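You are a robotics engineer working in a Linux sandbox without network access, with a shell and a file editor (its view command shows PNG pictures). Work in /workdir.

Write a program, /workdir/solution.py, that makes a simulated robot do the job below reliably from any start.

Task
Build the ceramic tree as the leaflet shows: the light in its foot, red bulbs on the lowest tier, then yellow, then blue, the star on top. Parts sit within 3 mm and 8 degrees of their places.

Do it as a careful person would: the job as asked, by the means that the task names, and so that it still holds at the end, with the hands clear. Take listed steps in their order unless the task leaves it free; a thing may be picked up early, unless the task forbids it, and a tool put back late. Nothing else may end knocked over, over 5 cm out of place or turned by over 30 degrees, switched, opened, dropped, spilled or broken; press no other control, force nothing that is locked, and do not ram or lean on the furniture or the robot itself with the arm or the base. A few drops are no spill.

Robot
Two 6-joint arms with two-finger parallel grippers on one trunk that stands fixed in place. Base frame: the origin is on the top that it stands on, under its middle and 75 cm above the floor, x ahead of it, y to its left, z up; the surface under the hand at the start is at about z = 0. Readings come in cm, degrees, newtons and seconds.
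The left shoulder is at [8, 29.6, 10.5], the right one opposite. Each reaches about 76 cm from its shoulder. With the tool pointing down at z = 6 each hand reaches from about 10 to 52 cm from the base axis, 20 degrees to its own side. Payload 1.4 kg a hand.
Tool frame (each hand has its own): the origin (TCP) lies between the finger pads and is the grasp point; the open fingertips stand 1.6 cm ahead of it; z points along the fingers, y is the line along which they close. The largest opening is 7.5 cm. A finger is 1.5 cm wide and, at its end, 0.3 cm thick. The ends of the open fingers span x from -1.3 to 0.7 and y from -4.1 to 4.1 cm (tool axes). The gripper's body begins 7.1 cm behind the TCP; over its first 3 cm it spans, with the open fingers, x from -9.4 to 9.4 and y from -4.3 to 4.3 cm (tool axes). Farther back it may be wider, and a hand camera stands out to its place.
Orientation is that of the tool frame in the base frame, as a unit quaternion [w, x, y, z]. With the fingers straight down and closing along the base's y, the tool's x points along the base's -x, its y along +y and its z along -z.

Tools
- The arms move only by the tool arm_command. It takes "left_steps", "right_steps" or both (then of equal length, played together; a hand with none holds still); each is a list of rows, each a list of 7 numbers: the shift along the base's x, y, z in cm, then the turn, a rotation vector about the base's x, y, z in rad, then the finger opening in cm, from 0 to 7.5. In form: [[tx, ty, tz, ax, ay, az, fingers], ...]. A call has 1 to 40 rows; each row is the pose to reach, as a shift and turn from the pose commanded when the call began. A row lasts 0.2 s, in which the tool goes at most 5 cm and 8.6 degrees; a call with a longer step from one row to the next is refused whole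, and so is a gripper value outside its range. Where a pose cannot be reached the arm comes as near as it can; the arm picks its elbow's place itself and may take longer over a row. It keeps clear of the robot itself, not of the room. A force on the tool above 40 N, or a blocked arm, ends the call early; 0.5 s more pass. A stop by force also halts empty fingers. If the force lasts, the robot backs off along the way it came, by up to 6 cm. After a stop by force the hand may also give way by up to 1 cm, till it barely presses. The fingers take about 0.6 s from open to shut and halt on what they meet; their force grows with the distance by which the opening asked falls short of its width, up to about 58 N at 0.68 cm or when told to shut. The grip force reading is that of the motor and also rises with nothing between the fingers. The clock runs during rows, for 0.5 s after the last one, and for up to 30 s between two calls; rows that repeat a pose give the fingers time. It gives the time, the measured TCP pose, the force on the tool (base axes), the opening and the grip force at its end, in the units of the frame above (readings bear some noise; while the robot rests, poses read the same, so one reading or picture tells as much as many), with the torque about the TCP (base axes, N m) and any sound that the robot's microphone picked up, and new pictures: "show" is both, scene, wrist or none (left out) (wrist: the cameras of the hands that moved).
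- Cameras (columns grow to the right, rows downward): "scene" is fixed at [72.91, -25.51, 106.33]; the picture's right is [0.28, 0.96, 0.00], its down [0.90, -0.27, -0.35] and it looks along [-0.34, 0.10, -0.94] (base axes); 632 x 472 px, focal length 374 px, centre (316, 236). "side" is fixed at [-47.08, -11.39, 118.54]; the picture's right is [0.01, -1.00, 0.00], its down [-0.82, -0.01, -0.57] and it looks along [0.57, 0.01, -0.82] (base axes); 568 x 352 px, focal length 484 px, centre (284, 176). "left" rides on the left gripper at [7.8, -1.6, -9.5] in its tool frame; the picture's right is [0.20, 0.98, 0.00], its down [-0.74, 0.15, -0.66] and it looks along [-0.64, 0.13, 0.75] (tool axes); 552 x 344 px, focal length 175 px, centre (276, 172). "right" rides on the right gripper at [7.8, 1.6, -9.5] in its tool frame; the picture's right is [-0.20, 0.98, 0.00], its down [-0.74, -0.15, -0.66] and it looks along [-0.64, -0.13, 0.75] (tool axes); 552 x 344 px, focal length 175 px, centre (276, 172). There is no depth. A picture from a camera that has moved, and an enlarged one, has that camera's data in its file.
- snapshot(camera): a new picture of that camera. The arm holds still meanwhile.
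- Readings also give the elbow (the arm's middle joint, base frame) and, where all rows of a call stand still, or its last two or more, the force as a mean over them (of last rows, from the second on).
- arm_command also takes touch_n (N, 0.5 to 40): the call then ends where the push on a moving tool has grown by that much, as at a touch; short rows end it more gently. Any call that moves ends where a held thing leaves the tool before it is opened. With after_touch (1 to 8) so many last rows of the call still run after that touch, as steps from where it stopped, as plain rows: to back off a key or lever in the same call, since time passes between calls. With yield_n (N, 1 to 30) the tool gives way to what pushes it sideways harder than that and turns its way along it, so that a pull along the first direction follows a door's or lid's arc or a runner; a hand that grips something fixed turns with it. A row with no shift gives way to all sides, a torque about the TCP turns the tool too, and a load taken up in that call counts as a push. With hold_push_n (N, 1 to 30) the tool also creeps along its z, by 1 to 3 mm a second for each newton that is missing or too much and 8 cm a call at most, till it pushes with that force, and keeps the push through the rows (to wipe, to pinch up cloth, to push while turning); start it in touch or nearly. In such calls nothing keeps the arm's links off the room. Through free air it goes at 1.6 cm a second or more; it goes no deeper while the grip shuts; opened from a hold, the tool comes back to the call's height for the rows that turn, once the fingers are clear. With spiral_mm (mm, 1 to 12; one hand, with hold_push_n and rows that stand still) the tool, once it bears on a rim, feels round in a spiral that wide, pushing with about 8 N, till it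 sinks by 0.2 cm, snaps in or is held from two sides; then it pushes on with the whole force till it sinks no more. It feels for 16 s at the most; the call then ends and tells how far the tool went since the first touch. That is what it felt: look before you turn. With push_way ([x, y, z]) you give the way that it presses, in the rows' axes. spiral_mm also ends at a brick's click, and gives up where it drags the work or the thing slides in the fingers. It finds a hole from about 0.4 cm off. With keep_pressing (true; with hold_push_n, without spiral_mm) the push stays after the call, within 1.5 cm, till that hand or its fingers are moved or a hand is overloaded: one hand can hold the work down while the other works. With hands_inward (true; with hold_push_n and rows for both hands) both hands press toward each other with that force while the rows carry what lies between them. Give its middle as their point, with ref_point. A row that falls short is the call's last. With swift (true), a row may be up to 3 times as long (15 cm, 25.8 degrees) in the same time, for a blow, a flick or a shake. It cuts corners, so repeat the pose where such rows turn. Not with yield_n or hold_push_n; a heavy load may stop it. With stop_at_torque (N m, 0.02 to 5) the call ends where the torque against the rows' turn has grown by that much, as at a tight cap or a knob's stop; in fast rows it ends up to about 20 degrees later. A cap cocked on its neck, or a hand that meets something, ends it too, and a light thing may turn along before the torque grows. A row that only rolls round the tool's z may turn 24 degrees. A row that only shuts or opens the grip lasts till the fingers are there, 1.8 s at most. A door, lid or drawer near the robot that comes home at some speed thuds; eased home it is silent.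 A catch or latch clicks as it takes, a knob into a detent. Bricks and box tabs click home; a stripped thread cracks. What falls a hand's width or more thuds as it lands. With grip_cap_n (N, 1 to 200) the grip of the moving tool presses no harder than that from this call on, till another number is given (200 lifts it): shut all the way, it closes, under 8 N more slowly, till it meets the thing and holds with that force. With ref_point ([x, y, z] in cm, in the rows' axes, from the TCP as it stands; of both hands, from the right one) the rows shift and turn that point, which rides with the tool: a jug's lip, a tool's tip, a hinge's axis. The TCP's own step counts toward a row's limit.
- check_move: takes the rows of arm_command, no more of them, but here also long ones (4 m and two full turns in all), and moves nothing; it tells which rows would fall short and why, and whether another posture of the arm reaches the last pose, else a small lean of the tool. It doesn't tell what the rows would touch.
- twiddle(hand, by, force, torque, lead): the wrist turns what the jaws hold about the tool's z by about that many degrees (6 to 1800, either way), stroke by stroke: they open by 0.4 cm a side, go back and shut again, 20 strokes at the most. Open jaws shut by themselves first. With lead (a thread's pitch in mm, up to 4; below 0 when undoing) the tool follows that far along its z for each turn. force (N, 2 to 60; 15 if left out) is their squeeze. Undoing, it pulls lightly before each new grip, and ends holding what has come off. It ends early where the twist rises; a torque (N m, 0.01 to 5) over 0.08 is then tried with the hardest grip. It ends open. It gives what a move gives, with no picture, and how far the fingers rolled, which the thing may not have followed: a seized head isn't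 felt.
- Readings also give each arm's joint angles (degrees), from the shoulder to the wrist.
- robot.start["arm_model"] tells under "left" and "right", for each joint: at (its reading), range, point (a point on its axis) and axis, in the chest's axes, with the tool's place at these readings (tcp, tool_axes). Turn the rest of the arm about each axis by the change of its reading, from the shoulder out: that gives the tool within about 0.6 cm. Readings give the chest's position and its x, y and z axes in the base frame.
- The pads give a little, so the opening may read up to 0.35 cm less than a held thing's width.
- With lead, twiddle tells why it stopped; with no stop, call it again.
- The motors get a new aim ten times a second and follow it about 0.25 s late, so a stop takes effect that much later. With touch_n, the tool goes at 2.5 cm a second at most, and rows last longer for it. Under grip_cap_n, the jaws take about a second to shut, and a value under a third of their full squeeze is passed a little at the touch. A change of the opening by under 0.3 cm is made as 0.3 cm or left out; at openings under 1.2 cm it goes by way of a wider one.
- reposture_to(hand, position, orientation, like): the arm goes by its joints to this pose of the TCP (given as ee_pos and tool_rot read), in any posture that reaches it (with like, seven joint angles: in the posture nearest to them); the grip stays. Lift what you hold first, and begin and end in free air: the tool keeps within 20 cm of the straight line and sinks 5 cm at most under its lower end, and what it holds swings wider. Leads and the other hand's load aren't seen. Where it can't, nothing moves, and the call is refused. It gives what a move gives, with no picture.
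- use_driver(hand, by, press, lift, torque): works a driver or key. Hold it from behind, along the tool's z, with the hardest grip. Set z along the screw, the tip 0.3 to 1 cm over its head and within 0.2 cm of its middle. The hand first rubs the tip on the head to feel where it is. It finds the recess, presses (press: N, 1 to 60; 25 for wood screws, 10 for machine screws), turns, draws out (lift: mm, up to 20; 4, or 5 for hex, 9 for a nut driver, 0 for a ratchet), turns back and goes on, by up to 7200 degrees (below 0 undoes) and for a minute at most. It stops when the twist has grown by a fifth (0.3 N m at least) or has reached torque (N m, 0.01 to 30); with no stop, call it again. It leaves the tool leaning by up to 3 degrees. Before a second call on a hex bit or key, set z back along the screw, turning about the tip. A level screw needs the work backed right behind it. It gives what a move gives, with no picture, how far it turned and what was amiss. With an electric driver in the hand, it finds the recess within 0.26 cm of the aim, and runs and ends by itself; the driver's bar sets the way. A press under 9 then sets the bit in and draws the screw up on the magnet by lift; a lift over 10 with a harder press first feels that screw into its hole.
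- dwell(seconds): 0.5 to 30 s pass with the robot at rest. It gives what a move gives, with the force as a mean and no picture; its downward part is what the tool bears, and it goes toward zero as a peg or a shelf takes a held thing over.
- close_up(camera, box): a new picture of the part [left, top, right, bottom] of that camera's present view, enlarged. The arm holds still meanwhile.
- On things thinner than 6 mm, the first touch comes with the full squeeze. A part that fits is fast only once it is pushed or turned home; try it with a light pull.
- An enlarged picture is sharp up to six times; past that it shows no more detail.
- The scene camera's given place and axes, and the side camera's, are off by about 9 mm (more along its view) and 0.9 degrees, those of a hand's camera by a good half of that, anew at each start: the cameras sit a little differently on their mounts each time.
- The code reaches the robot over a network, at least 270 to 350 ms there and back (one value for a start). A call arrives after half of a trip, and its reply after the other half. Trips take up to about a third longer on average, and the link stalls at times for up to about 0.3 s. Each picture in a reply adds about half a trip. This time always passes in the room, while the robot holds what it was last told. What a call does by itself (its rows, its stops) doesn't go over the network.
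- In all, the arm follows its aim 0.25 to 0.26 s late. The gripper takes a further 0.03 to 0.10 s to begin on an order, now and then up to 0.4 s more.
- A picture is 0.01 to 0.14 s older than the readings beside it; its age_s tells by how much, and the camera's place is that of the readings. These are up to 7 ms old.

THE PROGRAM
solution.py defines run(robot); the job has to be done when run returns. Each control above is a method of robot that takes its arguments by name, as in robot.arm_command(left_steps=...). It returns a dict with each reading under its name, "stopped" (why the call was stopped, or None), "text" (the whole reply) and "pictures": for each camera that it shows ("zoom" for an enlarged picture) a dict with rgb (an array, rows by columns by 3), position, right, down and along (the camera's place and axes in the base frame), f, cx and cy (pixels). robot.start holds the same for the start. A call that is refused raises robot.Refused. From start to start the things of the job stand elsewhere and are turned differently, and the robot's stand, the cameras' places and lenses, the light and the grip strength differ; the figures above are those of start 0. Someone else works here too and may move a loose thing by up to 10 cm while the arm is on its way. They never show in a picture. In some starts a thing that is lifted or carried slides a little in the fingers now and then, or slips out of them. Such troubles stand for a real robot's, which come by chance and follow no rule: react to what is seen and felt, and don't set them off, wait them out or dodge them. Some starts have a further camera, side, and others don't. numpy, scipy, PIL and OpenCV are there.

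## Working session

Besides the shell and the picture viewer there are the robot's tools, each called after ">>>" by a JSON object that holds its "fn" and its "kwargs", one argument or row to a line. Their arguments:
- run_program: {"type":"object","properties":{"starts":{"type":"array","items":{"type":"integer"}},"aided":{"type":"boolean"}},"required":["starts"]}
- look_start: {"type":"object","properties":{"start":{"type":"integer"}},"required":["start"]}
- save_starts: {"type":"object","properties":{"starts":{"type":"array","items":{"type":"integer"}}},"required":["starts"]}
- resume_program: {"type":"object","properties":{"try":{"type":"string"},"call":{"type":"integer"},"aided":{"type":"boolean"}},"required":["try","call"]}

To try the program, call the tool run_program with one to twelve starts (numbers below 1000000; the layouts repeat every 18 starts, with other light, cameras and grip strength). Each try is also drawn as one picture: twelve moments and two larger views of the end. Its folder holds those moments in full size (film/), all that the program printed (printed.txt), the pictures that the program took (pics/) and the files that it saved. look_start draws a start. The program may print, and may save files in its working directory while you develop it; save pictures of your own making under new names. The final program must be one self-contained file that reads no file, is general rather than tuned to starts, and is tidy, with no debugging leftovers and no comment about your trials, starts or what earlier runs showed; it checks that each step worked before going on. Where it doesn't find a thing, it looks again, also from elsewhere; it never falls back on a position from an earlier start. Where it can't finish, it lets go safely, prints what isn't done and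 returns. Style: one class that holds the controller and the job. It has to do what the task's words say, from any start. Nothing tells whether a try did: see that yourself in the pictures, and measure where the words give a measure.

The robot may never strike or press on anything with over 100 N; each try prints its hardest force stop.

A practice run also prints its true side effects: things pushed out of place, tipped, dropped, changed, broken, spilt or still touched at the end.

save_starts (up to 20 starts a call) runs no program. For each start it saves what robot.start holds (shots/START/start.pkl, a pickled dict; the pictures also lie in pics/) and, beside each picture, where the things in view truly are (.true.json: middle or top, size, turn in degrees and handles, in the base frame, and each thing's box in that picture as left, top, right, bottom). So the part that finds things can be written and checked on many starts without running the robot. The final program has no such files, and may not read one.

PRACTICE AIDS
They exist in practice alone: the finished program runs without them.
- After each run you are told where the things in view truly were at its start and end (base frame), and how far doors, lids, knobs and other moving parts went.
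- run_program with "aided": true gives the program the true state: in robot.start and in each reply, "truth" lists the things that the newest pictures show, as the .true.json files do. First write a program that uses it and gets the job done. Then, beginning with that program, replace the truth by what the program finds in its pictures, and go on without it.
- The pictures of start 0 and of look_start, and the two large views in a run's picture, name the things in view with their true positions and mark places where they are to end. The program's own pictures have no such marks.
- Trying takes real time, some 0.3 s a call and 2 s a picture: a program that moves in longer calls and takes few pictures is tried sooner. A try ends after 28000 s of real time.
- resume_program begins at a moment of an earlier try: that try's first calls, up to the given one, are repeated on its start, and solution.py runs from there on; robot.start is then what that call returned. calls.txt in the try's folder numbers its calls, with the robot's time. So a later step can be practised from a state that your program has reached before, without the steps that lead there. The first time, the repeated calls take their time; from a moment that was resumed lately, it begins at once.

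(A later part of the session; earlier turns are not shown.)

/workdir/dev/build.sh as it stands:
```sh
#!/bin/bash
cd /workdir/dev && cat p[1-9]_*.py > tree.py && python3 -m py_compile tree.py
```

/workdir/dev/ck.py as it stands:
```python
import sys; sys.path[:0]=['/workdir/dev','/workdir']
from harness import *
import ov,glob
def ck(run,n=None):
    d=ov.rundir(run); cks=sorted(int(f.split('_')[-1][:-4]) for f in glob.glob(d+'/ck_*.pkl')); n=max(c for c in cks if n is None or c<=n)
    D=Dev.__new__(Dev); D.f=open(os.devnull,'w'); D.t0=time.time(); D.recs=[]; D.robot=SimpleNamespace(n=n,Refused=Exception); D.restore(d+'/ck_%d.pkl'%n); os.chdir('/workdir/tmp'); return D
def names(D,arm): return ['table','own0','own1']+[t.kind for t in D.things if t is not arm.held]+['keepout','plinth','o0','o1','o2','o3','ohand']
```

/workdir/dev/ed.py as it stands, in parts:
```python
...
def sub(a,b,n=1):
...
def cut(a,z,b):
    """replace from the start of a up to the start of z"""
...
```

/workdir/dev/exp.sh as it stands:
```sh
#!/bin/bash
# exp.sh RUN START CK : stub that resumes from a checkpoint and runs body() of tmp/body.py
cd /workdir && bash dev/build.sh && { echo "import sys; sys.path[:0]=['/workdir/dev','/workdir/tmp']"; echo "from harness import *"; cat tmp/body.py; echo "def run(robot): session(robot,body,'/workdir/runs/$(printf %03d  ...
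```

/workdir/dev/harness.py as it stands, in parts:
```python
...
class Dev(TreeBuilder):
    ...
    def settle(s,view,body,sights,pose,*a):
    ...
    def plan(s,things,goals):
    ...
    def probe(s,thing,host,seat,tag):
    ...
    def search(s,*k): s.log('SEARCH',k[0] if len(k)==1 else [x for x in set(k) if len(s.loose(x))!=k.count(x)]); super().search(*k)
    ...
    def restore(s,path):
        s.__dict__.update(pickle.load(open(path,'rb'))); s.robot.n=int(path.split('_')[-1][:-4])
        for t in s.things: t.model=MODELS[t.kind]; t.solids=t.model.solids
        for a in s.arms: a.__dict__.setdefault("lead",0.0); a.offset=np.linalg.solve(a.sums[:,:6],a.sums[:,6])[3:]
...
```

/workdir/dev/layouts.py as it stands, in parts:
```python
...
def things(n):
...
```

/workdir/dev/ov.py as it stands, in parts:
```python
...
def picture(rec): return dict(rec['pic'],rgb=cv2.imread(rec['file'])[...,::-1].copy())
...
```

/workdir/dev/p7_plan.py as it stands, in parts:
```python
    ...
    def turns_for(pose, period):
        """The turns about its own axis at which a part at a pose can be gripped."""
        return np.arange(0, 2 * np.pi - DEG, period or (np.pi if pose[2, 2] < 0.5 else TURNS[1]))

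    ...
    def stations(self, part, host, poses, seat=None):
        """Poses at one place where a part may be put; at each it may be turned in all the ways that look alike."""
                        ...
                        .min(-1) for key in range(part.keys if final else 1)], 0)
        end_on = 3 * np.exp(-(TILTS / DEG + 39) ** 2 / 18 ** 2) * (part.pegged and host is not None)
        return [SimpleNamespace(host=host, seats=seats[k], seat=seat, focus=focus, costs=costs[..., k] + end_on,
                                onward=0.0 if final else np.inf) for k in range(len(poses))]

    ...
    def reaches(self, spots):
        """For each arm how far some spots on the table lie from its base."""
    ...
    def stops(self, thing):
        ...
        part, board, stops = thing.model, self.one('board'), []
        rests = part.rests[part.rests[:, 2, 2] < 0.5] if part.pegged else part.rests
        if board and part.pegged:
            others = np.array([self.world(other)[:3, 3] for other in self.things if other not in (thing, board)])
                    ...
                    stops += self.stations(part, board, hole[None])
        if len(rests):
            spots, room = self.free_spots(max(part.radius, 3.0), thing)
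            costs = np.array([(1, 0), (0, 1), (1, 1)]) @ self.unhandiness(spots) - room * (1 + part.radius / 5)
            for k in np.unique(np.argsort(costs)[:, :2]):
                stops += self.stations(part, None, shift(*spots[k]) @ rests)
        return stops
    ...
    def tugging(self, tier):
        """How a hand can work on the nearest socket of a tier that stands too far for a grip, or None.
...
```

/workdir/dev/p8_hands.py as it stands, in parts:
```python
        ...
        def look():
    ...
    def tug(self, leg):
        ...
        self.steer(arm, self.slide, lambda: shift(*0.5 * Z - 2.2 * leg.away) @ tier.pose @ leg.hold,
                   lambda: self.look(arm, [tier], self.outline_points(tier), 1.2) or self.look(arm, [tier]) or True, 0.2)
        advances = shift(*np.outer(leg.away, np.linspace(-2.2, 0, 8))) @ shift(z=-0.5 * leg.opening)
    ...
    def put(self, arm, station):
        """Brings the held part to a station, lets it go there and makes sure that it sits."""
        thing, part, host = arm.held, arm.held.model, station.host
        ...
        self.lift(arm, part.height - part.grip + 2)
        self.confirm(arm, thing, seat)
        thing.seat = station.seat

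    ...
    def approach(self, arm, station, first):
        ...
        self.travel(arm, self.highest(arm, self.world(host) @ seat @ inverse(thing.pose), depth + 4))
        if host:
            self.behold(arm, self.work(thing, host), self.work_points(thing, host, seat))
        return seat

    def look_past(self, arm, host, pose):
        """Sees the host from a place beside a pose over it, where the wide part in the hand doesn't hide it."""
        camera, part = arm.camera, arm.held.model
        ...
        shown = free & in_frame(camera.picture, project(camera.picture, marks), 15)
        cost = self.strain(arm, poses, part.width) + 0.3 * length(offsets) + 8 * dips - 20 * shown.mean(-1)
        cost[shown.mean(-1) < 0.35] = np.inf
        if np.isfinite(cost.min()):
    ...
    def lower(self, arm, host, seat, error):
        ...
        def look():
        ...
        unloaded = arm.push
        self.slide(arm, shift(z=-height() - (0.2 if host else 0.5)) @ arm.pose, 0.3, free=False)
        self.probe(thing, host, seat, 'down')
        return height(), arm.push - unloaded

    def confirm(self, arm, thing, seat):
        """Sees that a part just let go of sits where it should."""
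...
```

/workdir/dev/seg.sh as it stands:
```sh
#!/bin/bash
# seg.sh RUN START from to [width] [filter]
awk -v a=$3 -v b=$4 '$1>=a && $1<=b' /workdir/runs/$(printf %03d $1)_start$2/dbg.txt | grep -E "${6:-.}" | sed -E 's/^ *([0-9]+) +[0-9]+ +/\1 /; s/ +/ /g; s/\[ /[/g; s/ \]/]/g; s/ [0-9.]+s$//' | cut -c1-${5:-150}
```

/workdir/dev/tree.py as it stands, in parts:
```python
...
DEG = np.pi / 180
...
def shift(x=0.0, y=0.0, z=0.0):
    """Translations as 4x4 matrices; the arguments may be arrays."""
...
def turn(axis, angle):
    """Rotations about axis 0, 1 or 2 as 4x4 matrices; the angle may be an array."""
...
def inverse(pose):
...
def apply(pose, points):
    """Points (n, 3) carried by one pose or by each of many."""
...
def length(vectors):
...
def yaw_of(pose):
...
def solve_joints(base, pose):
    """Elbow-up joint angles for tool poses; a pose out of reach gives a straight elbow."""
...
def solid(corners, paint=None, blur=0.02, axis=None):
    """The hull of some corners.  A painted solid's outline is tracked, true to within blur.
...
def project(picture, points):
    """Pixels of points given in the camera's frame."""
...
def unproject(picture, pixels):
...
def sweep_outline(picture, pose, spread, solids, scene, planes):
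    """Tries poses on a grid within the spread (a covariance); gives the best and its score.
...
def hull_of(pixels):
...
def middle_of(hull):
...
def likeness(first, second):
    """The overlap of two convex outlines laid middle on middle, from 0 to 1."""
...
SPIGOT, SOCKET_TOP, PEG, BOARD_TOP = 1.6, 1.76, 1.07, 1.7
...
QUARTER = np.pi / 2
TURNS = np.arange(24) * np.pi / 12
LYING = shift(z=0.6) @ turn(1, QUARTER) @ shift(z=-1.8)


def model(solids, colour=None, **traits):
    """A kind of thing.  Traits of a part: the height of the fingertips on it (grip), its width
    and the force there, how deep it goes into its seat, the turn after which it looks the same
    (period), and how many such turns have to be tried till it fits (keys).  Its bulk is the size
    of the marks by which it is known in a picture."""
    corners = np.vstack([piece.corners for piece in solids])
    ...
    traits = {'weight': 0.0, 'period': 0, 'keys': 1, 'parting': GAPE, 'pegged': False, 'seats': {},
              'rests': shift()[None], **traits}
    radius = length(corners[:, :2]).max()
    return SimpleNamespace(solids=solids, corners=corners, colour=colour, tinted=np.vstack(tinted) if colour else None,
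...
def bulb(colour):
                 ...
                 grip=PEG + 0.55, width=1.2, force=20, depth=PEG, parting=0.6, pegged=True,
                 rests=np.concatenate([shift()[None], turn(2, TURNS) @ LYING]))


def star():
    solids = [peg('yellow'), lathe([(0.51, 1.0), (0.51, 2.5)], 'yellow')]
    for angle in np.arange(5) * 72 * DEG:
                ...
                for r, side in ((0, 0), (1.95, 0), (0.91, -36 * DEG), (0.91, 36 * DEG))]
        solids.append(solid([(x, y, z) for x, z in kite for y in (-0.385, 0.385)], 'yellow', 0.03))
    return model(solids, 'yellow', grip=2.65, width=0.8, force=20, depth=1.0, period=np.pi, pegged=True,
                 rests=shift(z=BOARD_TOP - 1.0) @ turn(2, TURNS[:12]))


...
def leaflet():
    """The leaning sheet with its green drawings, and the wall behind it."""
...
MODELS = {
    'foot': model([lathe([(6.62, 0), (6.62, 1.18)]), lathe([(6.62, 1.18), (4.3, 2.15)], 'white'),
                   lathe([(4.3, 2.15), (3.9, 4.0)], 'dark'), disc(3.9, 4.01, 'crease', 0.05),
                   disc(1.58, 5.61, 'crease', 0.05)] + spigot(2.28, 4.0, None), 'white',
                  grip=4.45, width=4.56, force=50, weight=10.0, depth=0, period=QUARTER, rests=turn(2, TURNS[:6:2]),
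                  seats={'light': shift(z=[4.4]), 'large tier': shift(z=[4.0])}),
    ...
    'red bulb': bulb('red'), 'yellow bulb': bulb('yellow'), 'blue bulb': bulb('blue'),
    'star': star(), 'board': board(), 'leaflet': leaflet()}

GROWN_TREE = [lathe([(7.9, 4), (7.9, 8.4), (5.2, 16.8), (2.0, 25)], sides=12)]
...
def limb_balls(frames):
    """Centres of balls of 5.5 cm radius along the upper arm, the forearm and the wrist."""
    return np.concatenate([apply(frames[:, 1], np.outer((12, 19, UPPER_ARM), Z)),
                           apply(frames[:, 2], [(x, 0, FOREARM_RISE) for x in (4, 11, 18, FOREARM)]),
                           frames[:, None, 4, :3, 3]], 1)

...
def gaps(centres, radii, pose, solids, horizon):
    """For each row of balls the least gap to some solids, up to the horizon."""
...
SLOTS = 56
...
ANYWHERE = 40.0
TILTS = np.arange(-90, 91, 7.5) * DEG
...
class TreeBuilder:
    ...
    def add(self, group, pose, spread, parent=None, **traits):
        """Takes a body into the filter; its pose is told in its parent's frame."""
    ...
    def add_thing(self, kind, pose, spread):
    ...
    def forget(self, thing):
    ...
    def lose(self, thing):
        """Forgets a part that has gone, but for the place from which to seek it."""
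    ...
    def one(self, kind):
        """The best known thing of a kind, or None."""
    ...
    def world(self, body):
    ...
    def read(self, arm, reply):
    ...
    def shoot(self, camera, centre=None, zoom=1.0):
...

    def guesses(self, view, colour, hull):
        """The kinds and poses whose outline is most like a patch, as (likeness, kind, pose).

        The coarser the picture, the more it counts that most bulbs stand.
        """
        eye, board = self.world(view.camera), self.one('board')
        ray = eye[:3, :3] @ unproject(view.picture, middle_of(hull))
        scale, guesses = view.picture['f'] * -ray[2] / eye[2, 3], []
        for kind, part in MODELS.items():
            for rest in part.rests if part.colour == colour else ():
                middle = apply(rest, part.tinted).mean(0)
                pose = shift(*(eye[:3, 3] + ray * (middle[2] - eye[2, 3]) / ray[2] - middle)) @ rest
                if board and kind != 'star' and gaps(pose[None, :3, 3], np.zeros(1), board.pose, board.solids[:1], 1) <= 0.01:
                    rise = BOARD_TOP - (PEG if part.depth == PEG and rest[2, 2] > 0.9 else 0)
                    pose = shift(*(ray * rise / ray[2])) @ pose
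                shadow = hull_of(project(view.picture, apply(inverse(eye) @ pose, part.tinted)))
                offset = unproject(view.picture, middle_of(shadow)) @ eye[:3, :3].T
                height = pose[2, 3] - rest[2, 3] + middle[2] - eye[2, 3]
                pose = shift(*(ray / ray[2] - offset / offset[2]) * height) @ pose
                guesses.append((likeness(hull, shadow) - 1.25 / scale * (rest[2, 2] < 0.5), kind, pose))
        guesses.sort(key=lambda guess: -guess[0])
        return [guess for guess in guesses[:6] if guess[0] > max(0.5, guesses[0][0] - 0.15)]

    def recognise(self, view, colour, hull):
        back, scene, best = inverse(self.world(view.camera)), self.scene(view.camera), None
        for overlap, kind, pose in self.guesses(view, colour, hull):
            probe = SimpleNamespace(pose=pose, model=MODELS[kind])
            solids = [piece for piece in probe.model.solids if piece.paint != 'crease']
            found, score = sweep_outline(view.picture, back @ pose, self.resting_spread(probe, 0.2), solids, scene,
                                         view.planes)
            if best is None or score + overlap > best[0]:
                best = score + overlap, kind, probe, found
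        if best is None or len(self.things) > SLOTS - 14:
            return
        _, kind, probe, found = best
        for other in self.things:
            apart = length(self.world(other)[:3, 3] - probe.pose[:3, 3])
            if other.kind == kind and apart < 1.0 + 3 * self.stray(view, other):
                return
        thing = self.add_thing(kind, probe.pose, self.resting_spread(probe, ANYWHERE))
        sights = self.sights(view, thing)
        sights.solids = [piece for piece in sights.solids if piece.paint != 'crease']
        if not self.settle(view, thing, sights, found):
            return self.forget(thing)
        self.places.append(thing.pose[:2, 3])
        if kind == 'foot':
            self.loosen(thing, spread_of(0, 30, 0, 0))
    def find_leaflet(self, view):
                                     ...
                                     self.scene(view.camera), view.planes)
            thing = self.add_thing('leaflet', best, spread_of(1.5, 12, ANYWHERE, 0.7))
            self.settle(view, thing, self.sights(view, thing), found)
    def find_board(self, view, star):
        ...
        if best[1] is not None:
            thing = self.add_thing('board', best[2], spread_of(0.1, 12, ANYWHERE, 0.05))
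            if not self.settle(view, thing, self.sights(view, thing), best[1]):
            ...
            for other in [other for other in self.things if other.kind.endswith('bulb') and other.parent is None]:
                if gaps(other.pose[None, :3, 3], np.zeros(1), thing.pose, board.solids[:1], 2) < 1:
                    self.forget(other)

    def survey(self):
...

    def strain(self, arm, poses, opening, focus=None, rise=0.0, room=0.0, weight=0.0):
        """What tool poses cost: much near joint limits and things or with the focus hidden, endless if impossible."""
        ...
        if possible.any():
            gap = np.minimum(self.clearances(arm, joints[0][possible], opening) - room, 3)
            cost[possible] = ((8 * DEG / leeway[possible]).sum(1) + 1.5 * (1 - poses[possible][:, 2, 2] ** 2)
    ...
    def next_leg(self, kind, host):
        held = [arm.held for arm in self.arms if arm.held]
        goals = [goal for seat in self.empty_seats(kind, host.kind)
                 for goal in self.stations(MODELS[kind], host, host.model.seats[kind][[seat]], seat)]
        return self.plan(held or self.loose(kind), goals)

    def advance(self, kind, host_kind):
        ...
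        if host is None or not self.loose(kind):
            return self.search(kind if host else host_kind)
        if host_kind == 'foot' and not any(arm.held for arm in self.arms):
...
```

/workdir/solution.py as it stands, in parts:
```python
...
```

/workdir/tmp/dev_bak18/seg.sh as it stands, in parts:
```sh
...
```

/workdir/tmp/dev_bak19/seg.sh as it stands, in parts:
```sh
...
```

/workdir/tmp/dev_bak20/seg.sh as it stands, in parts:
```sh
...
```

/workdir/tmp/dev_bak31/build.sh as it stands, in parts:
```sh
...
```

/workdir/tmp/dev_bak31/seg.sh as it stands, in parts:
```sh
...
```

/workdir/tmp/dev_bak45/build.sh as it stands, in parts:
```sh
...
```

View /workdir/tmp/m.png

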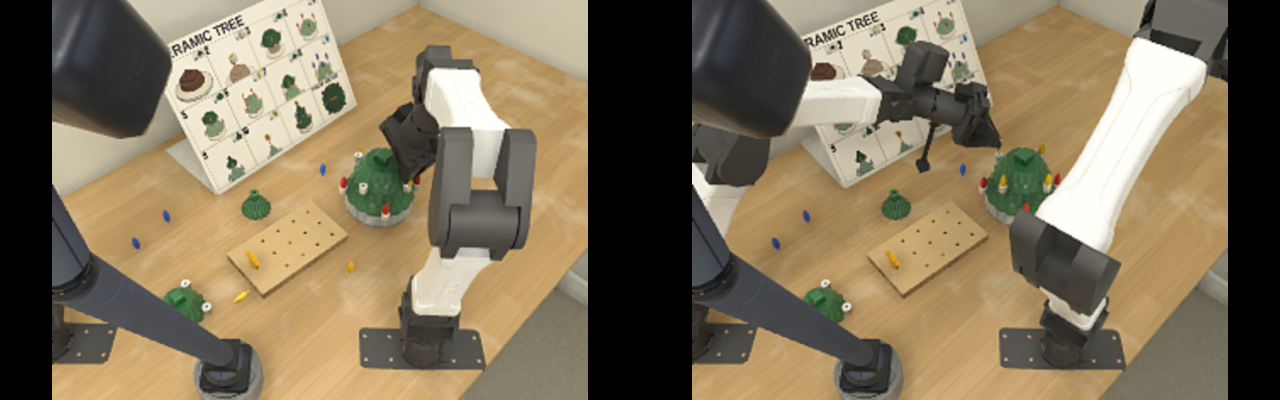

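```bash
cd /workdir; cat dev/p3_filter.py
```

```text
# ---------------------------------------------------------------- the builder

SLOTS = 56
LEG = 6.0
HANDY_REACH = 62.0
PATIENCE = 36
ANYWHERE = 40.0
TILTS = np.arange(-90, 91, 7.5) * DEG
JOINT_OFFSET = np.array([1.2, 1.5, 1.5, 3.0, 1.5, 3.0]) * DEG
JOINT_PLAY, DRIFT = 0.12 * DEG, 0.06 * DEG
BASE_LEAN, BASE_OFFSET = turn(1, -0.8 * DEG), (0.3 * DEG, 0.5 * DEG, 0.0, 0.6, 0.6, 0.3)
GROUND = np.array([(x, y, 1.0) for x in range(-8, 86, 4) for y in range(-72, 73, 4)])


def spread_of(tilt, yaw, across, along):
    """The covariance of a twist from deviations in degrees and cm, about and along x, y and z."""
    return np.diag([tilt * DEG, tilt * DEG, yaw * DEG, across, across, along]) ** 2


def slack(part, tilt, slide):
    """The covariance of a part that may have pivoted and slid between the fingers."""
    carry = adjoint(shift(z=part.grip + 0.4))
    return carry @ spread_of(tilt, tilt / 2 if part.period else 0.1, slide, slide) @ carry.T


def cheapest(legs):
    return min((leg for leg in legs if leg and np.isfinite(leg.cost)), key=lambda leg: leg.cost, default=None)


def picture_pose(picture):
    pose = shift(*picture['position'])
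    pose[:3, :3] = Rotation.from_matrix(np.c_[picture['right'], picture['down'], picture['along']]).as_matrix()
    return pose


def reading_pose(reply, name):
    pose = shift(*reply[name + '_ee_pos'])
    pose[:3, :3] = Rotation.from_quat(np.roll(reply[name + '_tool_rot'], -1)).as_matrix()
    return pose


class TreeBuilder:
    """Keeps an estimate of the scene, steers the arms by it and does the job.

    A step that goes wrong raises RuntimeError; the job then recovers and plans anew.
    """

    def __init__(self, robot):
        self.robot = robot
        self.spread = np.zeros((6 * SLOTS, 6 * SLOTS))
        self.arms, self.cameras, self.things = [], [], []
        self.dice = np.random.default_rng(0)
        self.places, self.last_loss = [(6.0, -30.0), (6.0, 30.0)], (30.0, 0.0)
        for name, side in (('left', 1), ('right', -1)):
            self.add_arm(name, side)
        for name, picture in robot.start['pictures'].items():
            arm = next((arm for arm in self.arms if arm.name == name), None)
            given = inverse(reading_pose(robot.start, name)) @ picture_pose(picture) if arm else picture_pose(picture)
            camera = self.add(self.cameras, given, spread_of(0.4, 0.4, 0.4, 0.8) * (1 if arm else 5), arm,
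                              name=name, given=given.copy(), picture=picture, gains=white_balance(picture['rgb']))
            if arm:
                arm.camera = camera
                self.read_picture(arm, picture)

    # ------------------------------------------------------------ the estimate

    def add(self, group, pose, spread, parent=None, **traits):
        """Takes a body into the filter; its pose is told in its parent's frame."""
        taken = {body.slot + k for body in self.arms + self.cameras + self.things for k in range(body.own.shape[1])}
        slot = min(set(range(6 * SLOTS)) - taken)
        body = SimpleNamespace(identity=object(), slot=slot, pose=pose, parent=parent, own=np.eye(6, len(spread)),
                               **traits)
        self.spread[self.span(body)] = self.spread[:, self.span(body)] = 0
        self.loosen(body, spread)
        group.append(body)
        return body

    def add_arm(self, name, side):
        """An arm's errors are lasting and passing ones of its joints, and those of its base's pose."""
        mount = shift(6.0, 30.0 * side)
        reading = solve_joints(mount, reading_pose(self.robot.start, name))
        spread = np.diag(np.r_[JOINT_OFFSET, [JOINT_PLAY] * 6, BASE_OFFSET] ** 2)
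        arm = self.add(self.arms, None, spread, name=name, mount=mount, errors=np.zeros(18), reading=reading,
                       command=reading.copy(), rest=reading, sag=np.zeros(6), lead=0.0, barred=[], held=None,
                       opening=7.5, sums=np.eye(6, 7) * (0, 0, 0, 0.1, 0.1, 0.1, 0))
        self.read(arm, self.robot.start)

    def add_thing(self, kind, pose, spread):
        return self.add(self.things, pose, spread, kind=kind, model=MODELS[kind], solids=MODELS[kind].solids,
                        seat=None, sightings=0, failures=0)

    def forget(self, thing):
        for guest in self.guests(thing):
            self.forget(guest)
        self.things.remove(thing)

    def lose(self, thing):
        """Forgets a part that has gone, but for the place from which to seek it."""
        self.last_loss = self.world(thing)[:2, 3]
        self.forget(thing)

    def guests(self, host):
        return [thing for thing in self.things if thing.parent is host]

    def root(self, thing):
        """The thing at the bottom of a stack."""
        return self.root(thing.parent) if thing.parent in self.things else thing

    def one(self, kind):
        """The best known thing of a kind, or None."""
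        return max((thing for thing in self.things if thing.kind == kind), default=None,
                   key=lambda thing: (thing.seat is not None, len(self.guests(thing)), thing.sightings))

    @staticmethod
    def span(body):
        return slice(body.slot, body.slot + body.own.shape[1])

    def world(self, body):
        return np.eye(4) if body is None else self.world(body.parent) @ body.pose

    def rates(self, body):
        """How a body's pose, in its own frame, depends on the filter's errors."""
        if body is None:
            return np.zeros((6, 6 * SLOTS))
        rates = adjoint(inverse(body.pose)) @ self.rates(body.parent)
        rates[:, self.span(body)] += body.own
        return rates

    def relation(self, frame, body):
        """A body's pose in another's frame, with its rates and its covariance."""
        pose = inverse(self.world(frame)) @ self.world(body)
        rates = self.rates(body) - adjoint(inverse(pose)) @ self.rates(frame)
        return pose, rates, rates @ self.spread @ rates.T

    def loosen(self, body, spread):
        self.spread[self.span(body), self.span(body)] += spread

    def nudge(self, body, twist):
        """Moves a body's estimate; its errors turn along with its frame."""
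        step = motion(twist)
        body.pose = body.pose @ step
        back = np.kron(np.eye(2), step[:3, :3].T)
        self.spread[self.span(body)] = back @ self.spread[self.span(body)]
        self.spread[:, self.span(body)] = self.spread[:, self.span(body)] @ back.T

    def absorb(self, rates, spread, change, information):
        """The Kalman step, from the change that a picture has made to one relative pose."""
        cross = self.spread @ rates.T
        step = cross @ np.linalg.solve(spread, change)
        self.spread -= cross @ np.linalg.solve(np.eye(6) + information @ spread, information) @ cross.T
        self.spread = (self.spread + self.spread.T) / 2
        for arm in self.arms:
            arm.errors += step[self.span(arm)]
            self.refresh(arm)
        for body in self.cameras + self.things:
            self.nudge(body, step[self.span(body)])

    def rehome(self, thing, parent, pose, kept, spread):
        """Hands a thing over to a new parent at a new pose; the kept projection of its error stays."""
        rates = kept @ self.relation(parent, thing)[1]
        self.spread[self.span(thing)] = rates @ self.spread
        self.spread[:, self.span(thing)] = self.spread @ rates.T
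        thing.parent, thing.pose = parent, pose
        self.loosen(thing, spread)

    def take_over(self, arm, thing):
        """Makes a part that the fingers have closed on, and so centred, a part of the hand."""
        pose = self.relation(arm, thing)[0]
        pose[1, 3] -= apply(pose, [Z * thing.model.grip])[0, 1]
        self.rehome(thing, arm, pose, np.eye(6), slack(thing.model, 3, 0.07))
        arm.held = thing

    def hand_over(self, thing, host, seat):
        """Takes a part that was let go of to be near its seat."""
        self.rehome(thing, host, seat, np.zeros((6, 6)), spread_of(3, 3 if thing.model.period else 0.1, 0.15, 0.3))

    def measure(self, frame, body, offset, noise):
        """Takes in that a body lies by a twist off its estimate in another's frame, true to within some noise."""
        _, rates, spread = self.relation(frame, body)
        self.absorb(rates, spread, spread @ np.linalg.solve(spread + noise, offset), np.linalg.inv(noise))

    def pin(self, thing, seat):
        """Counts on a part's being in its seat, within the play that it has there."""
        play = spread_of(2 if thing.model.pegged else 0.4, 3, 0.04 if thing.parent else 1.0, 0.03)
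        self.measure(thing.parent, thing, twist_of(inverse(thing.pose) @ seat), play)

    def doubt(self, frame, body):
        """How well a body's place in another's frame is known, in cm."""
        return np.sqrt(np.trace(self.relation(frame, body)[2][3:, 3:]))

    def refresh(self, arm):
        arm.joints = arm.reading + arm.errors[:6] + arm.errors[6:12]
        arm.base = arm.mount @ BASE_LEAN @ motion(arm.errors[12:])
        arm.frames = links(arm.base, arm.joints)
        arm.pose = arm.frames[6]
        axes = np.array([sign * frame[:3, axis] for frame, (axis, sign) in zip(arm.frames, JOINT_AXES)])
        screws = np.c_[axes, np.cross(arm.frames[:6, :3, 3], axes)].T
        arm.own = adjoint(inverse(arm.pose)) @ np.c_[screws, screws, adjoint(arm.base)]

    def track(self, arm, pose):
        """Takes in a reading of the tool; the farther a joint has moved, the less its error is known."""
        reading = solve_joints(arm.mount, pose)
        moved = abs(reading - arm.reading)
        kept = np.r_[np.ones(6), np.exp(-(moved + 0.2 * moved.max()) / (4 * DEG)), np.ones(6)]
        self.spread[self.span(arm)] *= kept[:, None]
        self.spread[:, self.span(arm)] *= kept
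        self.loosen(arm, np.diag((1 - kept ** 2) * JOINT_PLAY ** 2 + (np.arange(18) < 6) * moved.max() * DRIFT ** 2))
        arm.reading, arm.errors = reading, arm.errors * kept
        self.refresh(arm)

    def read(self, arm, reply):
        arm.told, arm.width = reading_pose(reply, arm.name), reply[arm.name + '_grip_width']
        arm.solids, arm.push = fingers(max(arm.width, 0.0)) + GRIPPER, reply[arm.name + '_contact_force'][2]
        self.track(arm, arm.told)

    def read_picture(self, arm, picture):
        """Takes in a hand camera's place, which is steadier than the tool's reading but off by a constant shift."""
        seen, rows = picture_pose(picture), np.c_[arm.told[:3, :3], np.eye(3)]
        arm.sums += rows.T @ np.c_[rows, seen[:3, 3] - arm.told[:3, 3]]
        arm.camera.given[:3, 3], arm.offset = np.linalg.solve(arm.sums[:, :6], arm.sums[:, 6]).reshape(2, 3)
        self.track(arm, shift(*-arm.offset) @ seen @ inverse(arm.camera.given))
```

```bash
cd /workdir/dev; cp -r ../dev ../tmp/dev_bak46; python3 - <<'E'
from ed import *
# things
sub("""    (period), and how many such turns have to be tried till it fits (keys).  Its bulk is the size
    of the marks by which it is known in a picture.\"\"\"""","""    (period), how many such turns have to be tried till it fits (keys), the poses in which it is
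    found (rests) and those in which it is put on the table (lays).  Its bulk is the size of the
    marks by which it is known in a picture.\"\"\"""")
sub("""              'rests': shift()[None], **traits}
""","""              'rests': shift()[None], 'lays': traits.get('rests', shift()[None]), **traits}
""")
sub("""LYING = shift(z=0.6) @ turn(1, QUARTER) @ shift(z=-1.8)
""","""LYING = turn(2, TURNS) @ shift(z=0.6) @ turn(1, QUARTER) @ shift(z=-1.8)
""")
sub("""                 rests=np.concatenate([shift()[None], turn(2, TURNS) @ LYING]))""","""                 rests=np.concatenate([shift()[None], LYING]), lays=LYING)""")
sub("""def star():
    solids""","""def star(plane):
    solids""")
sub("""        solids.append(solid([(x, y, z) for x, z in kite for y in (-0.385, 0.385)], 'yellow', 0.03))""",
"""        solids.append(solid(apply(plane, [(x, y, z) for x, z in kite for y in (-0.385, 0.385)]), 'yellow', 0.03))""")
sub("""                 rests=shift(z=BOARD_TOP - 1.0) @ turn(2, TURNS[:12]))
""","""                 rests=shift(z=BOARD_TOP - 1.0) @ turn(2, TURNS[:12]), lays=[])


def fallen(part, lean, spin=0.0, **traits):
    \"\"\"A part as it lies after a fall, leaning by some degrees.  It rights itself when it is let go aslant.\"\"\"
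    rest, slant = (shift(z=-apply(pose, part.corners)[:, 2].min()) @ pose
                   for pose in (turn(1, lean * DEG) @ turn(2, spin * DEG), turn(1, 35 * DEG)))
    return SimpleNamespace(**{**vars(part), 'rests': turn(2, TURNS) @ rest, 'lays': turn(2, TURNS[::2]) @ slant,
                              **traits})
""")
sub("""    'star': star(), 'board': board(), 'leaflet': leaflet()}
""","""    'star': star(shift()), 'board': board(), 'leaflet': leaflet()}

# A star that lies flat is gripped by its side points.
FALLEN = {'light': fallen(MODELS['light'], 90), 'small tier': fallen(MODELS['small tier'], 128),
          'tip': fallen(MODELS['tip'], 115, 11.25),
          'star': fallen(star(turn(2, QUARTER)), 90, width=3.7, grip=3.1, lays=[])}
""")
sub("""                           frames[:, None, 4, :3, 3]], 1)""","""                           apply(frames[:, 4], np.outer((0, 4.5), Z))], 1)""")
sub("""along the upper arm, the forearm and the wrist.""","""along the upper arm, the forearm, the wrist and its motor.""")
# filter
sub("""    def add_thing(self, kind, pose, spread):
        return self.add(self.things, pose, spread, kind=kind, model=MODELS[kind], solids=MODELS[kind].solids,
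                        seat=None, sightings=0, failures=0)""","""    def add_thing(self, kind, part, pose, spread):
        return self.add(self.things, pose, spread, kind=kind, model=part, solids=part.solids, seat=None, sightings=0,
                        failures=0)""")
sub("""        self.places, self.last_loss = [(6.0, -30.0), (6.0, 30.0)], (30.0, 0.0)
""","""        self.places, self.last_loss, self.missed = [(6.0, -30.0), (6.0, 30.0)], (30.0, 0.0), None
""")
sub("self.add_thing('leaflet', best,","self.add_thing('leaflet', sheet, best,")
sub("self.add_thing('board', best[2],","self.add_thing('board', board, best[2],")
cut("    def guesses(self","        for other in self.things:\n            apart",'''    def guesses(self, view, colour, hull):
        """The kinds, models and poses whose outline is most like a patch.

        The coarser the picture, the more it counts that most parts stand; one that is missed may have fallen.
        """
        eye, board = self.world(view.camera), self.one('board')
        ray = eye[:3, :3] @ unproject(view.picture, middle_of(hull))
        scale, guesses = view.picture['f'] * -ray[2] / eye[2, 3], []
        for kind, part in [*MODELS.items(), *(pair for pair in FALLEN.items() if pair[0] == self.missed)]:
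            for rest in part.rests if part.colour == colour else ():
                middle = apply(rest, part.tinted).mean(0)
                pose = shift(*(eye[:3, 3] + ray * (middle[2] - eye[2, 3]) / ray[2] - middle)) @ rest
                on_board = board and gaps(apply(pose, [middle]) * (1, 1, 0), np.zeros(1), board.pose, board.solids, 1) < 0.1
                if on_board and part is not MODELS['star']:
                    rise = BOARD_TOP - (PEG if part.pegged and rest[2, 2] > 0.9 else 0)
                    pose = shift(*(ray * rise / ray[2])) @ pose
                shadow = hull_of(project(view.picture, apply(inverse(eye) @ pose, part.tinted)))
                offset = unproject(view.picture, middle_of(shadow)) @ eye[:3, :3].T
                height = pose[2, 3] - rest[2, 3] + middle[2] - eye[2, 3]
                guesses.append(SimpleNamespace(kind=kind, model=part,
                                               pose=shift(*(ray / ray[2] - offset / offset[2]) * height) @ pose,
                                               score=likeness(hull, shadow) - 1.25 / scale * (rest[2, 2] < 0.5)))
        guesses.sort(key=lambda guess: -guess.score)
        return [guess for guess in guesses[:6] if guess.score > max(0.5, guesses[0].score - 0.15)]

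    def recognise(self, view, colour, hull):
        """Takes a patch for the likeliest thing, if the fit bears that out and the thing isn't known yet."""
        back, scene = inverse(self.world(view.camera)), self.scene(view.camera)
        guesses = self.guesses(view, colour, hull)
        if not guesses or len(self.things) > SLOTS - 14:
            return
        for guess in guesses:
            guess.solids = [piece for piece in guess.model.solids if piece.paint != 'crease']
            guess.found, score = sweep_outline(view.picture, back @ guess.pose, self.resting_spread(guess, 0.2),
                                               guess.solids, scene, view.planes)
            guess.score += score
        best = max(guesses, key=lambda guess: guess.score)
''')
sub("""            apart = length(self.world(other)[:3, 3] - probe.pose[:3, 3])
            if other.kind == kind and apart < 1.0 + 3 * self.stray(view, other):
                return
        thing = self.add_thing(kind, probe.pose, self.resting_spread(probe, ANYWHERE))
        sights = self.sights(view, thing)
        sights.solids = [piece for piece in sights.solids if piece.paint != 'crease']
        if not self.settle(view, thing, sights, found):
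            return self.forget(thing)
        self.places.append(thing.pose[:2, 3])
        if kind == 'foot':""","""            apart = length(self.world(other)[:3, 3] - best.pose[:3, 3])
            if other.kind == best.kind and apart < 1.0 + 3 * self.stray(view, other):
                return
        thing = self.add_thing(best.kind, best.model, best.pose, self.resting_spread(best, ANYWHERE))
        sights = self.sights(view, thing)
        sights.solids = best.solids
        if not self.settle(view, thing, sights, best.found):
            return self.forget(thing)
        self.places.append(thing.pose[:2, 3])
        if thing.kind == 'foot':""")
sub("""                on_board = board and gaps(apply(pose, [middle]) * (1, 1, 0), np.zeros(1), board.pose, board.solids, 1) < 0.1
                if on_board and part is not MODELS['star']:
""","""                if board and part is not MODELS['star'] and self.covers(board, apply(pose, part.tinted).mean(0), 0):
""")
sub("""                if gaps(other.pose[None, :3, 3], np.zeros(1), thing.pose, board.solids[:1], 2) < 1:
                    self.forget(other)
""","""                if self.covers(thing, other.pose[:3, 3], 1):
                    self.forget(other)

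    @staticmethod
    def covers(board, point, margin):
        \"\"\"Whether a point lies over the board, or within a margin of it.\"\"\"
        return gaps(np.array([[*point[:2], 1.0]]), np.zeros(1), board.pose, board.solids[:1], 2) <= margin
""")
# planning
sub("""period or (np.pi if pose[2, 2] < 0.5 else TURNS[1]))""","""np.pi if pose[2, 2] < 0.9 else period or TURNS[1])""")
sub("""        end_on = 3 * np.exp(-(TILTS / DEG + 39) ** 2 / 18 ** 2) * (part.pegged and host is not None)
        return [SimpleNamespace(host=host, seats=seats[k], seat=seat, focus=focus, costs=costs[..., k] + end_on,
                                onward""","""        if host:
            # A peg is ill judged when seen end on, a wider part when seen level.
            tilts = TILTS[:, None] / DEG
            costs += 3 * np.exp(-((tilts + 39) / 18) ** 2) if part.pegged else np.maximum(abs(tilts) - 46, 0)
        return [SimpleNamespace(host=host, seats=seats[k], seat=seat, focus=focus, costs=costs[..., k],
                                onward""")
sub("""        rests = part.rests[part.rests[:, 2, 2] < 0.5] if part.pegged else part.rests
""","")
sub("""        if len(rests):
            spots""","""        if len(part.lays):
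            spots""")
sub("shift(*spots[k]) @ rests)","shift(*spots[k]) @ part.lays)")
# hands
sub("""        self.confirm(arm, thing, seat)
        thing.seat""","""        if 0.5 < seat[2, 2] < 0.9:
            return self.lose(thing)
        self.confirm(arm, thing, seat)
        thing.seat""")
sub('''"""Brings the held part to a station, lets it go there and makes sure that it sits."""''',
'''"""Brings the held part to a station, lets it go and sees that it sits; one let go aslant is sought anew."""''')
sub("""        self.slide(arm, shift(z=-height() - (0.2 if host else 0.5)) @ arm.pose, 0.3, free=False)
""","""        self.slide(arm, shift(z=-height() - (0.2 if host else 0.5)) @ arm.pose, 0.3, free=False)
        if 0.3 < height() < depth - 0.55:
            self.slide(arm, shift(z=-height() - 0.5) @ arm.pose, 0.3, free=False)
""")
sub("""        cost = self.strain(arm, poses, part.width) + 0.3 * length(offsets) + 8 * dips - 20 * shown.mean(-1)
""","""        cost = self.strain(arm, poses, part.width, room=1.0, load=arm.held) + 0.3 * length(offsets) + 8 * dips
        cost -= 20 * shown.mean(-1)
""")
sub("rise=0.0, room=0.0, weight=0.0):","rise=0.0, room=0.0, weight=0.0, load=None):")
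sub("self.clearances(arm, joints[0][possible], opening) - room","self.clearances(arm, joints[0][possible], opening, load) - room")
sub(""" or self.look(arm, [tier]) or True, 0.2)""",""" or True, 0.2)""")
# job
sub("""        held = [arm.held for arm in self.arms if arm.held]
        goals = [goal for seat in self.empty_seats(kind, host.kind)
                 for goal in self.stations(MODELS[kind], host, host.model.seats[kind][[seat]], seat)]
        return self.plan(held or self.loose(kind), goals)""","""        things = [arm.held for arm in self.arms if arm.held] or self.loose(kind)
        goals = [goal for seat in self.empty_seats(kind, host.kind)
                 for goal in self.stations(things[0].model, host, host.model.seats[kind][[seat]], seat)]
        return self.plan(things, goals)""")
sub("""            return self.search(kind if host else host_kind)""","""            self.missed = kind if host else host_kind
            return self.search(self.missed)""")
E
python3 - <<'E'
s=open('/workdir/dev/harness.py').read()
s=s.replace("for t in s.things: t.model=MODELS[t.kind]; t.solids=t.model.solids","for t in s.things: t.model=(FALLEN if t.kind in FALLEN and len(t.model.rests)==24 else MODELS)[t.kind]; t.solids=t.model.solids\n        s.__dict__.setdefault('missed',None)")
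open('/workdir/dev/harness.py','w').write(s)
E
cd ..; bash dev/build.sh; export OMP_NUM_THREADS=1; cat > tmp/t1.py <<'E'
import sys; sys.path[:0]=['/workdir/dev']
from ck import *
from scipy.spatial import ConvexHull
for k in ('tip','small tier'):
    H=ConvexHull(MODELS[k].corners); E=H.equations; ang=np.arccos(-E[:,2])/DEG
    A=np.array([0.5*length(np.cross(*(H.points[s[1:]]-H.points[s[0]]))) for s in H.simplices]); o=np.argsort(-A)[:14]
    print(k,[(round(ang[i]),round(np.arctan2(E[i,1],E[i,0])/DEG),round(A[i],1)) for i in o])
D=ck('46:113',407); t=D.loose('medium tier')[0]; l=D.tugging(t); P=t.pose@l.hold; print(l.cost,l.stroke,'tilt %.0f'%(np.arccos(-P[2,2])/DEG),'y axis',P[:3,1].round(2),'cam z %.1f'%apply(P,[l.arm.camera.pose[:3,3]])[0,2], (solve_joints(l.arm.base,P)/DEG).round(0))
D=ck('46:113',167); t=D.loose('large tier')[0]; D.f=sys.stdout; print(D.reaches(t.pose[:2,3]),D.tugging(t)); D.next_leg('large tier',D.one('foot'))
E
python3 tmp/t1.py
```

```text
tip [(0, 0, np.float64(3.3)), (0, 0, np.float64(3.3)), (0, 0, np.float64(3.1)), (0, 0, np.float64(3.1)), (115, -11, np.float64(2.9)), (115, -101, np.float64(2.9)), (115, -79, np.float64(2.9)), (115, 79, np.float64(2.9)), (115, 169, np.float64(2.9)), (115, -169, np.float64(2.9)), (115, 101, np.float64(2.9)), (115, 11, np.float64(2.9)), (115, -146, np.float64(2.9)), (115, 124, np.float64(2.9))]
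small tier [(127, 0, np.float64(7.7)), (127, -90, np.float64(7.7)), (127, 180, np.float64(7.7)), (127, 90, np.float64(7.7)), (99, 0, np.float64(4.9)), (99, 90, np.float64(4.9)), (99, -90, np.float64(4.9)), (99, -180, np.float64(4.9)), (135, 81, np.float64(3.8)), (135, 99, np.float64(3.8)), (135, -9, np.float64(3.8)), (135, -99, np.float64(3.8)), (135, -171, np.float64(3.8)), (135, 171, np.float64(3.8))]
-3.514047262238158 [-13.85   3.79  -0.  ] tilt 60 y axis [ 0.06  0.94 -0.33] cam z 1.2 [-11.  73.  33.  15.   3. -21.]
[80.95 63.94] None
 167     0 PLAN large tier [ 70.1 -19.2  -0. ] right tilt 60 cost 27.7 -> table None [60.  4.  0.] 0.1s
```

```bash
cd /workdir; cat dev/res.sh; bash dev/exp.sh 46 113 390; ls runs/046_start131 | grep ck_ | tr '\n' ' '
```

```text
#!/bin/bash
# res.sh RUN START CK LEGS : stub that resumes from a checkpoint and does so many legs
cd /workdir && bash dev/build.sh && cat > solution.py <<F
import sys; sys.path.insert(0,'/workdir/dev')
from harness import *
def body(D):
    for k in range($4):
        if not D.undone(): break
        if D.attempt(D.advance,*D.undone()[0]): D.attempt(D.recover)
def run(robot): session(robot,body,'/workdir/runs/$(printf %03d $1)_start$2/ck_$3.pkl')
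F
ck_104.pkl ck_113.pkl ck_124.pkl ck_135.pkl ck_146.pkl ck_155.pkl ck_164.pkl ck_173.pkl ck_182.pkl ck_191.pkl ck_200.pkl ck_211.pkl ck_222.pkl ck_233.pkl ck_244.pkl ck_255.pkl ck_264.pkl ck_34.pkl ck_56.pkl ck_74.pkl ck_97.pkl 
```

```bash
cd /workdir; bash dev/res.sh 46 113 390 4
```

```text
(no output)
```

>>> {"fn": "resume_program", "kwargs": {
  "try": "046_start113",
  "call": 390
}}

```text
start 113: the program ran to its end; ended at 768 s after 41 calls; force stops 0; side effects: none; picture: runs/047_start113/film.png
truly, at the start (base frame, cm): tree foot middle [58.1, 7.3, 2.8], turned 82.0 degrees; battery light middle [42.7, -18.7, 1.3], turned 138.0 degrees; large tree tier middle [79.3, -15.6, 3.0], turned 14.0 degrees; red peg bulb middle [32.8, -13.8, 1.9], turned -128.0 degrees; red peg bulb middle [21.4, -7.9, 1.9], turned -111.0 degrees; red peg bulb middle [30.2, -9.0, 1.9], turned 7.0 degrees; red peg bulb middle [42.6, 9.6, 1.9], turned 137.0 degrees; medium tree tier middle [80.2, 11.1, 2.8], turned 131.0 degrees; yellow peg bulb middle [32.6, 11.5, 1.9], turned -29.0 degrees; yellow peg bulb middle [49.5, -14.4, 1.9], turned 44.0 degrees; yellow peg bulb middle [53.0, -3.2, 1.9], turned 25.0 degrees; yellow peg bulb middle [47.0, -3.3, 1.9], turned -171.0 degrees; small tree tier middle [24.9, 22.0, 2.6], turned -92.0 degrees; blue peg bulb middle [56.7, 17.7, 1.9], turned -151.0 degrees; blue peg bulb middle [58.1, -15.0, 1.9], turned -67.0 degrees; blue peg bulb middle [14.1, 4.4, 1.9], turned -134.0 degrees
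truly, at the end (base frame, cm): tree foot middle [32.3, -23.9, 2.8], turned 1.0 degrees; battery light middle [32.4, -23.8, 5.7], turned 139.0 degrees; large tree tier middle [32.3, -23.9, 7.0], turned 2.0 degrees; red peg bulb middle [27.5, -29.1, 6.6], turned -172.0 degrees; red peg bulb middle [37.6, -28.8, 6.6], turned 160.0 degrees; red peg bulb middle [37.2, -18.7, 6.6], turned 35.0 degrees; red peg bulb middle [27.1, -19.0, 6.6], turned 49.0 degrees; medium tree tier middle [80.7, 9.1, 2.8], turned 148.0 degrees; yellow peg bulb middle [32.6, 11.5, 1.9], turned -29.0 degrees; yellow peg bulb middle [48.5, -15.1, 0.6], turned 107.0 degrees; yellow peg bulb middle [53.0, -3.2, 1.9], turned 25.0 degrees; yellow peg bulb middle [47.0, -3.3, 1.9], turned -171.0 degrees; small tree tier middle [24.9, 22.0, 2.6], turned -92.0 degrees; blue peg bulb middle [56.7, 17.7, 1.9], turned -151.0 degrees; blue peg bulb middle [58.0, -17.4, 0.6], turned -5.0 degrees; blue peg bulb middle [14.1, 4.4, 1.9], turned -134.0 degrees
```

```bash
cd /workdir; bash dev/seg.sh 47 113 0 999 130 "PLAN|MISHAP|grip|tug|TEXT|Error|slide"
```

```text
390 PLAN tug medium tier [79.88 11.25 -0.] 0.0 [-2.91 -4.74 -0.] cost -10.4
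396 slide [1.64 -0.61 -2.55] miss [0.04 -0.13 0.18] F [-6. 1. 1.] w 0.0
398 tug [2.06 -0.45 -0.67] miss [0.19 -0.06 0.22] F [-4. 1. -0.] w 0.0
399 grip -> 0.0 0.0
400 slide [-2.91 -4.74 0.] miss [0.75 1.31 -0.2] F [1. 0. 0.] w 0.0
402 slide [0. 0. 6.] miss [-0.15 0.06 -1.32] F [-4. 1. -0.] w 0.0
407 PLAN tug medium tier [79.99 9.62 -0.] 2.4 [-14.39 3.96 -0.] cost -2.8
412 slide [1.79 -0.44 -2.58] miss [-0.12 -0.28 0.05] F [-4. 1. 0.] w 2.4
414 slide [0.12 0.31 0.02] miss [0.23 0.06 0.09] F [0. 0. -0.] w 2.4
416 slide [-0.14 0.26 -0.02] miss [-0.03 -0.09 -0.49] F [2. -2. 2.] w 2.4
418 slide [0.06 0.16 0.58] miss [-0.07 -0.12 -0.54] F [-3. -0. 0.] w 2.4
420 slide [0.09 0.14 0.57] miss [-0.13 0.15 -0.37] F [-2. 0. -1.] w 2.4
422 tug [2.29 -0.73 -1.3] miss [0.18 0.02 1.48] F [-0. -0. 0.] w 2.4
423 grip -> 1.59 25.5
424 TEXT stopped in row 6 (left hand): the held thing left the tool; the commanded pose is now the measured one
424 MISHAP slide RuntimeError the left arm was stopped: stopped in row 6 (left hand): the held thing left the tool; the commanded 
426 slide [0. -0. 5.5] miss [0.07 0.12 0.82] F [-2. 0. -0.] w 2.4
```

```bash
cd /workdir; cat > tmp/body.py <<'E'
def body(D):
    g=D.grip
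    def shot(arm):
        c=arm.camera; px=project(c.picture,apply(inverse(c.pose),[(0,0,1.2)]))[0]; D.shoot(c,px,5.0)
        for t in D.things:
            if t.kind in('medium tier','large tier') and t.parent is None and length(t.pose[:3,3]-arm.pose[:3,3])<12:
                S=apply(inverse(arm.pose)@t.pose,t.model.sockets+Z); D.log('  SHOT socket in tool',S[length(S).argmin()],'tips',apply(arm.pose,[(0.74,y*arm.width/2,1.21) for y in(-1,1)])[:,2])
    def grip(arm,f):
        if arm.opening: shot(arm)
        o=arm.opening; g(arm,f)
        if o: shot(arm)
    D.grip=grip
    kind='medium tier'
    for k in range(2):
        D.search(kind); t=D.loose(kind)[0]; l=D.tugging(t); D.log('AT',kind,t.pose[:3,3],'yaw %.0f'%(yaw_of(t.pose)/DEG),D.reaches(t.pose[:2,3]))
        if not l or D.reaches(t.pose[:2,3]).min()<67: break
        if D.attempt(D.tug,l): D.recover()
E
bash dev/exp.sh 46 113 407
```

```text
(no output)
```

>>> {"fn": "resume_program", "kwargs": {
  "try": "046_start113",
  "call": 407
}}

```text
start 113: the program ran to its end; ended at 770 s after 20 calls; force stops 0; side effects: none; picture: runs/048_start113/film.png
truly, at the start (base frame, cm): tree foot middle [58.1, 7.3, 2.8], turned 82.0 degrees; battery light middle [42.7, -18.7, 1.3], turned 138.0 degrees; large tree tier middle [79.3, -15.6, 3.0], turned 14.0 degrees; red peg bulb middle [32.8, -13.8, 1.9], turned -128.0 degrees; red peg bulb middle [21.4, -7.9, 1.9], turned -111.0 degrees; red peg bulb middle [30.2, -9.0, 1.9], turned 7.0 degrees; red peg bulb middle [42.6, 9.6, 1.9], turned 137.0 degrees; medium tree tier middle [80.2, 11.1, 2.8], turned 131.0 degrees; yellow peg bulb middle [32.6, 11.5, 1.9], turned -29.0 degrees; yellow peg bulb middle [49.5, -14.4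, 1.9], turned 44.0 degrees; yellow peg bulb middle [53.0, -3.2, 1.9], turned 25.0 degrees; yellow peg bulb middle [47.0, -3.3, 1.9], turned -171.0 degrees; small tree tier middle [24.9, 22.0, 2.6], turned -92.0 degrees; blue peg bulb middle [56.7, 17.7, 1.9], turned -151.0 degrees; blue peg bulb middle [58.1, -15.0, 1.9], turned -67.0 degrees; blue peg bulb middle [14.1, 4.4, 1.9], turned -134.0 degrees
truly, at the end (base frame, cm): tree foot middle [32.3, -23.9, 2.8], turned 1.0 degrees; large tree tier middle [32.3, -23.9, 7.0], turned 2.0 degrees; red peg bulb middle [27.5, -29.1, 6.6], turned -172.0 degrees; red peg bulb middle [37.6, -28.8, 6.6], turned 160.0 degrees; red peg bulb middle [37.2, -18.7, 6.6], turned 35.0 degrees; red peg bulb middle [27.1, -19.0, 6.6], turned 49.0 degrees; medium tree tier middle [67.4, 13.3, 2.8], turned 150.0 degrees; yellow peg bulb middle [32.6, 11.5, 1.9], turned -29.0 degrees; yellow peg bulb middle [48.5, -15.1, 0.6], turned 107.0 degrees; yellow peg bulb middle [53.0, -3.2, 1.9], turned 25.0 degrees; yellow peg bulb middle [47.0, -3.3, 1.9], turned -171.0 degrees; small tree tier middle [24.9, 22.0, 2.6], turned -92.0 degrees; blue peg bulb middle [56.7, 17.7, 1.9], turned -151.0 degrees; blue peg bulb middle [58.0, -17.4, 0.6], turned -5.0 degrees; blue peg bulb middle [14.1, 4.4, 1.9], turned -134.0 degrees; blue peg bulb middle [9.2, 12.0, 1.9], turned 67.0 degrees
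```

```bash
cd /workdir; bash dev/seg.sh 48 113 0 999 130 "PLAN|MISHAP|grip|tug|TEXT|Error|slide|SHOT|AT"; python3 dev/ov.py 48:113 2 600 $(grep SHOT runs/048_start113/dbg.txt | awk '{print -$1}')
```

```text
407 AT medium tier [79.48 9.9 -0.] yaw 54 [76.36 82.86]
407 PLAN tug medium tier [79.48 9.9 -0.] 2.4 [-13.85 3.79 -0.] cost -3.5
412 slide [1.76 -0.36 -2.56] miss [-0.04 -0.05 0.1] F [-4. -0. 0.] w 2.4
414 tug [2.11 -0.52 -1.76] miss [0.21 -0.23 1.6] F [-5. 1. 3.] w 2.4
415 SHOT socket in tool [1.08 0.37 0.63] tips [1.53 0.71]
416 grip -> 1.59 25.9
417 SHOT socket in tool [1.2 0.43 0.52] tips [1.46 0.92]
420 slide [-13.9 3.81 0.48] miss [0.5 -0.3 0.03] F [3. -0. -0.] w 1.43
422 slide [0. -0. 6.] miss [-0.11 -0.01 -0.94] F [-1. 0. -1.] w 2.43
427 AT medium tier [66.94 13.44 -0.] yaw 60 [63.34 74.18]
```

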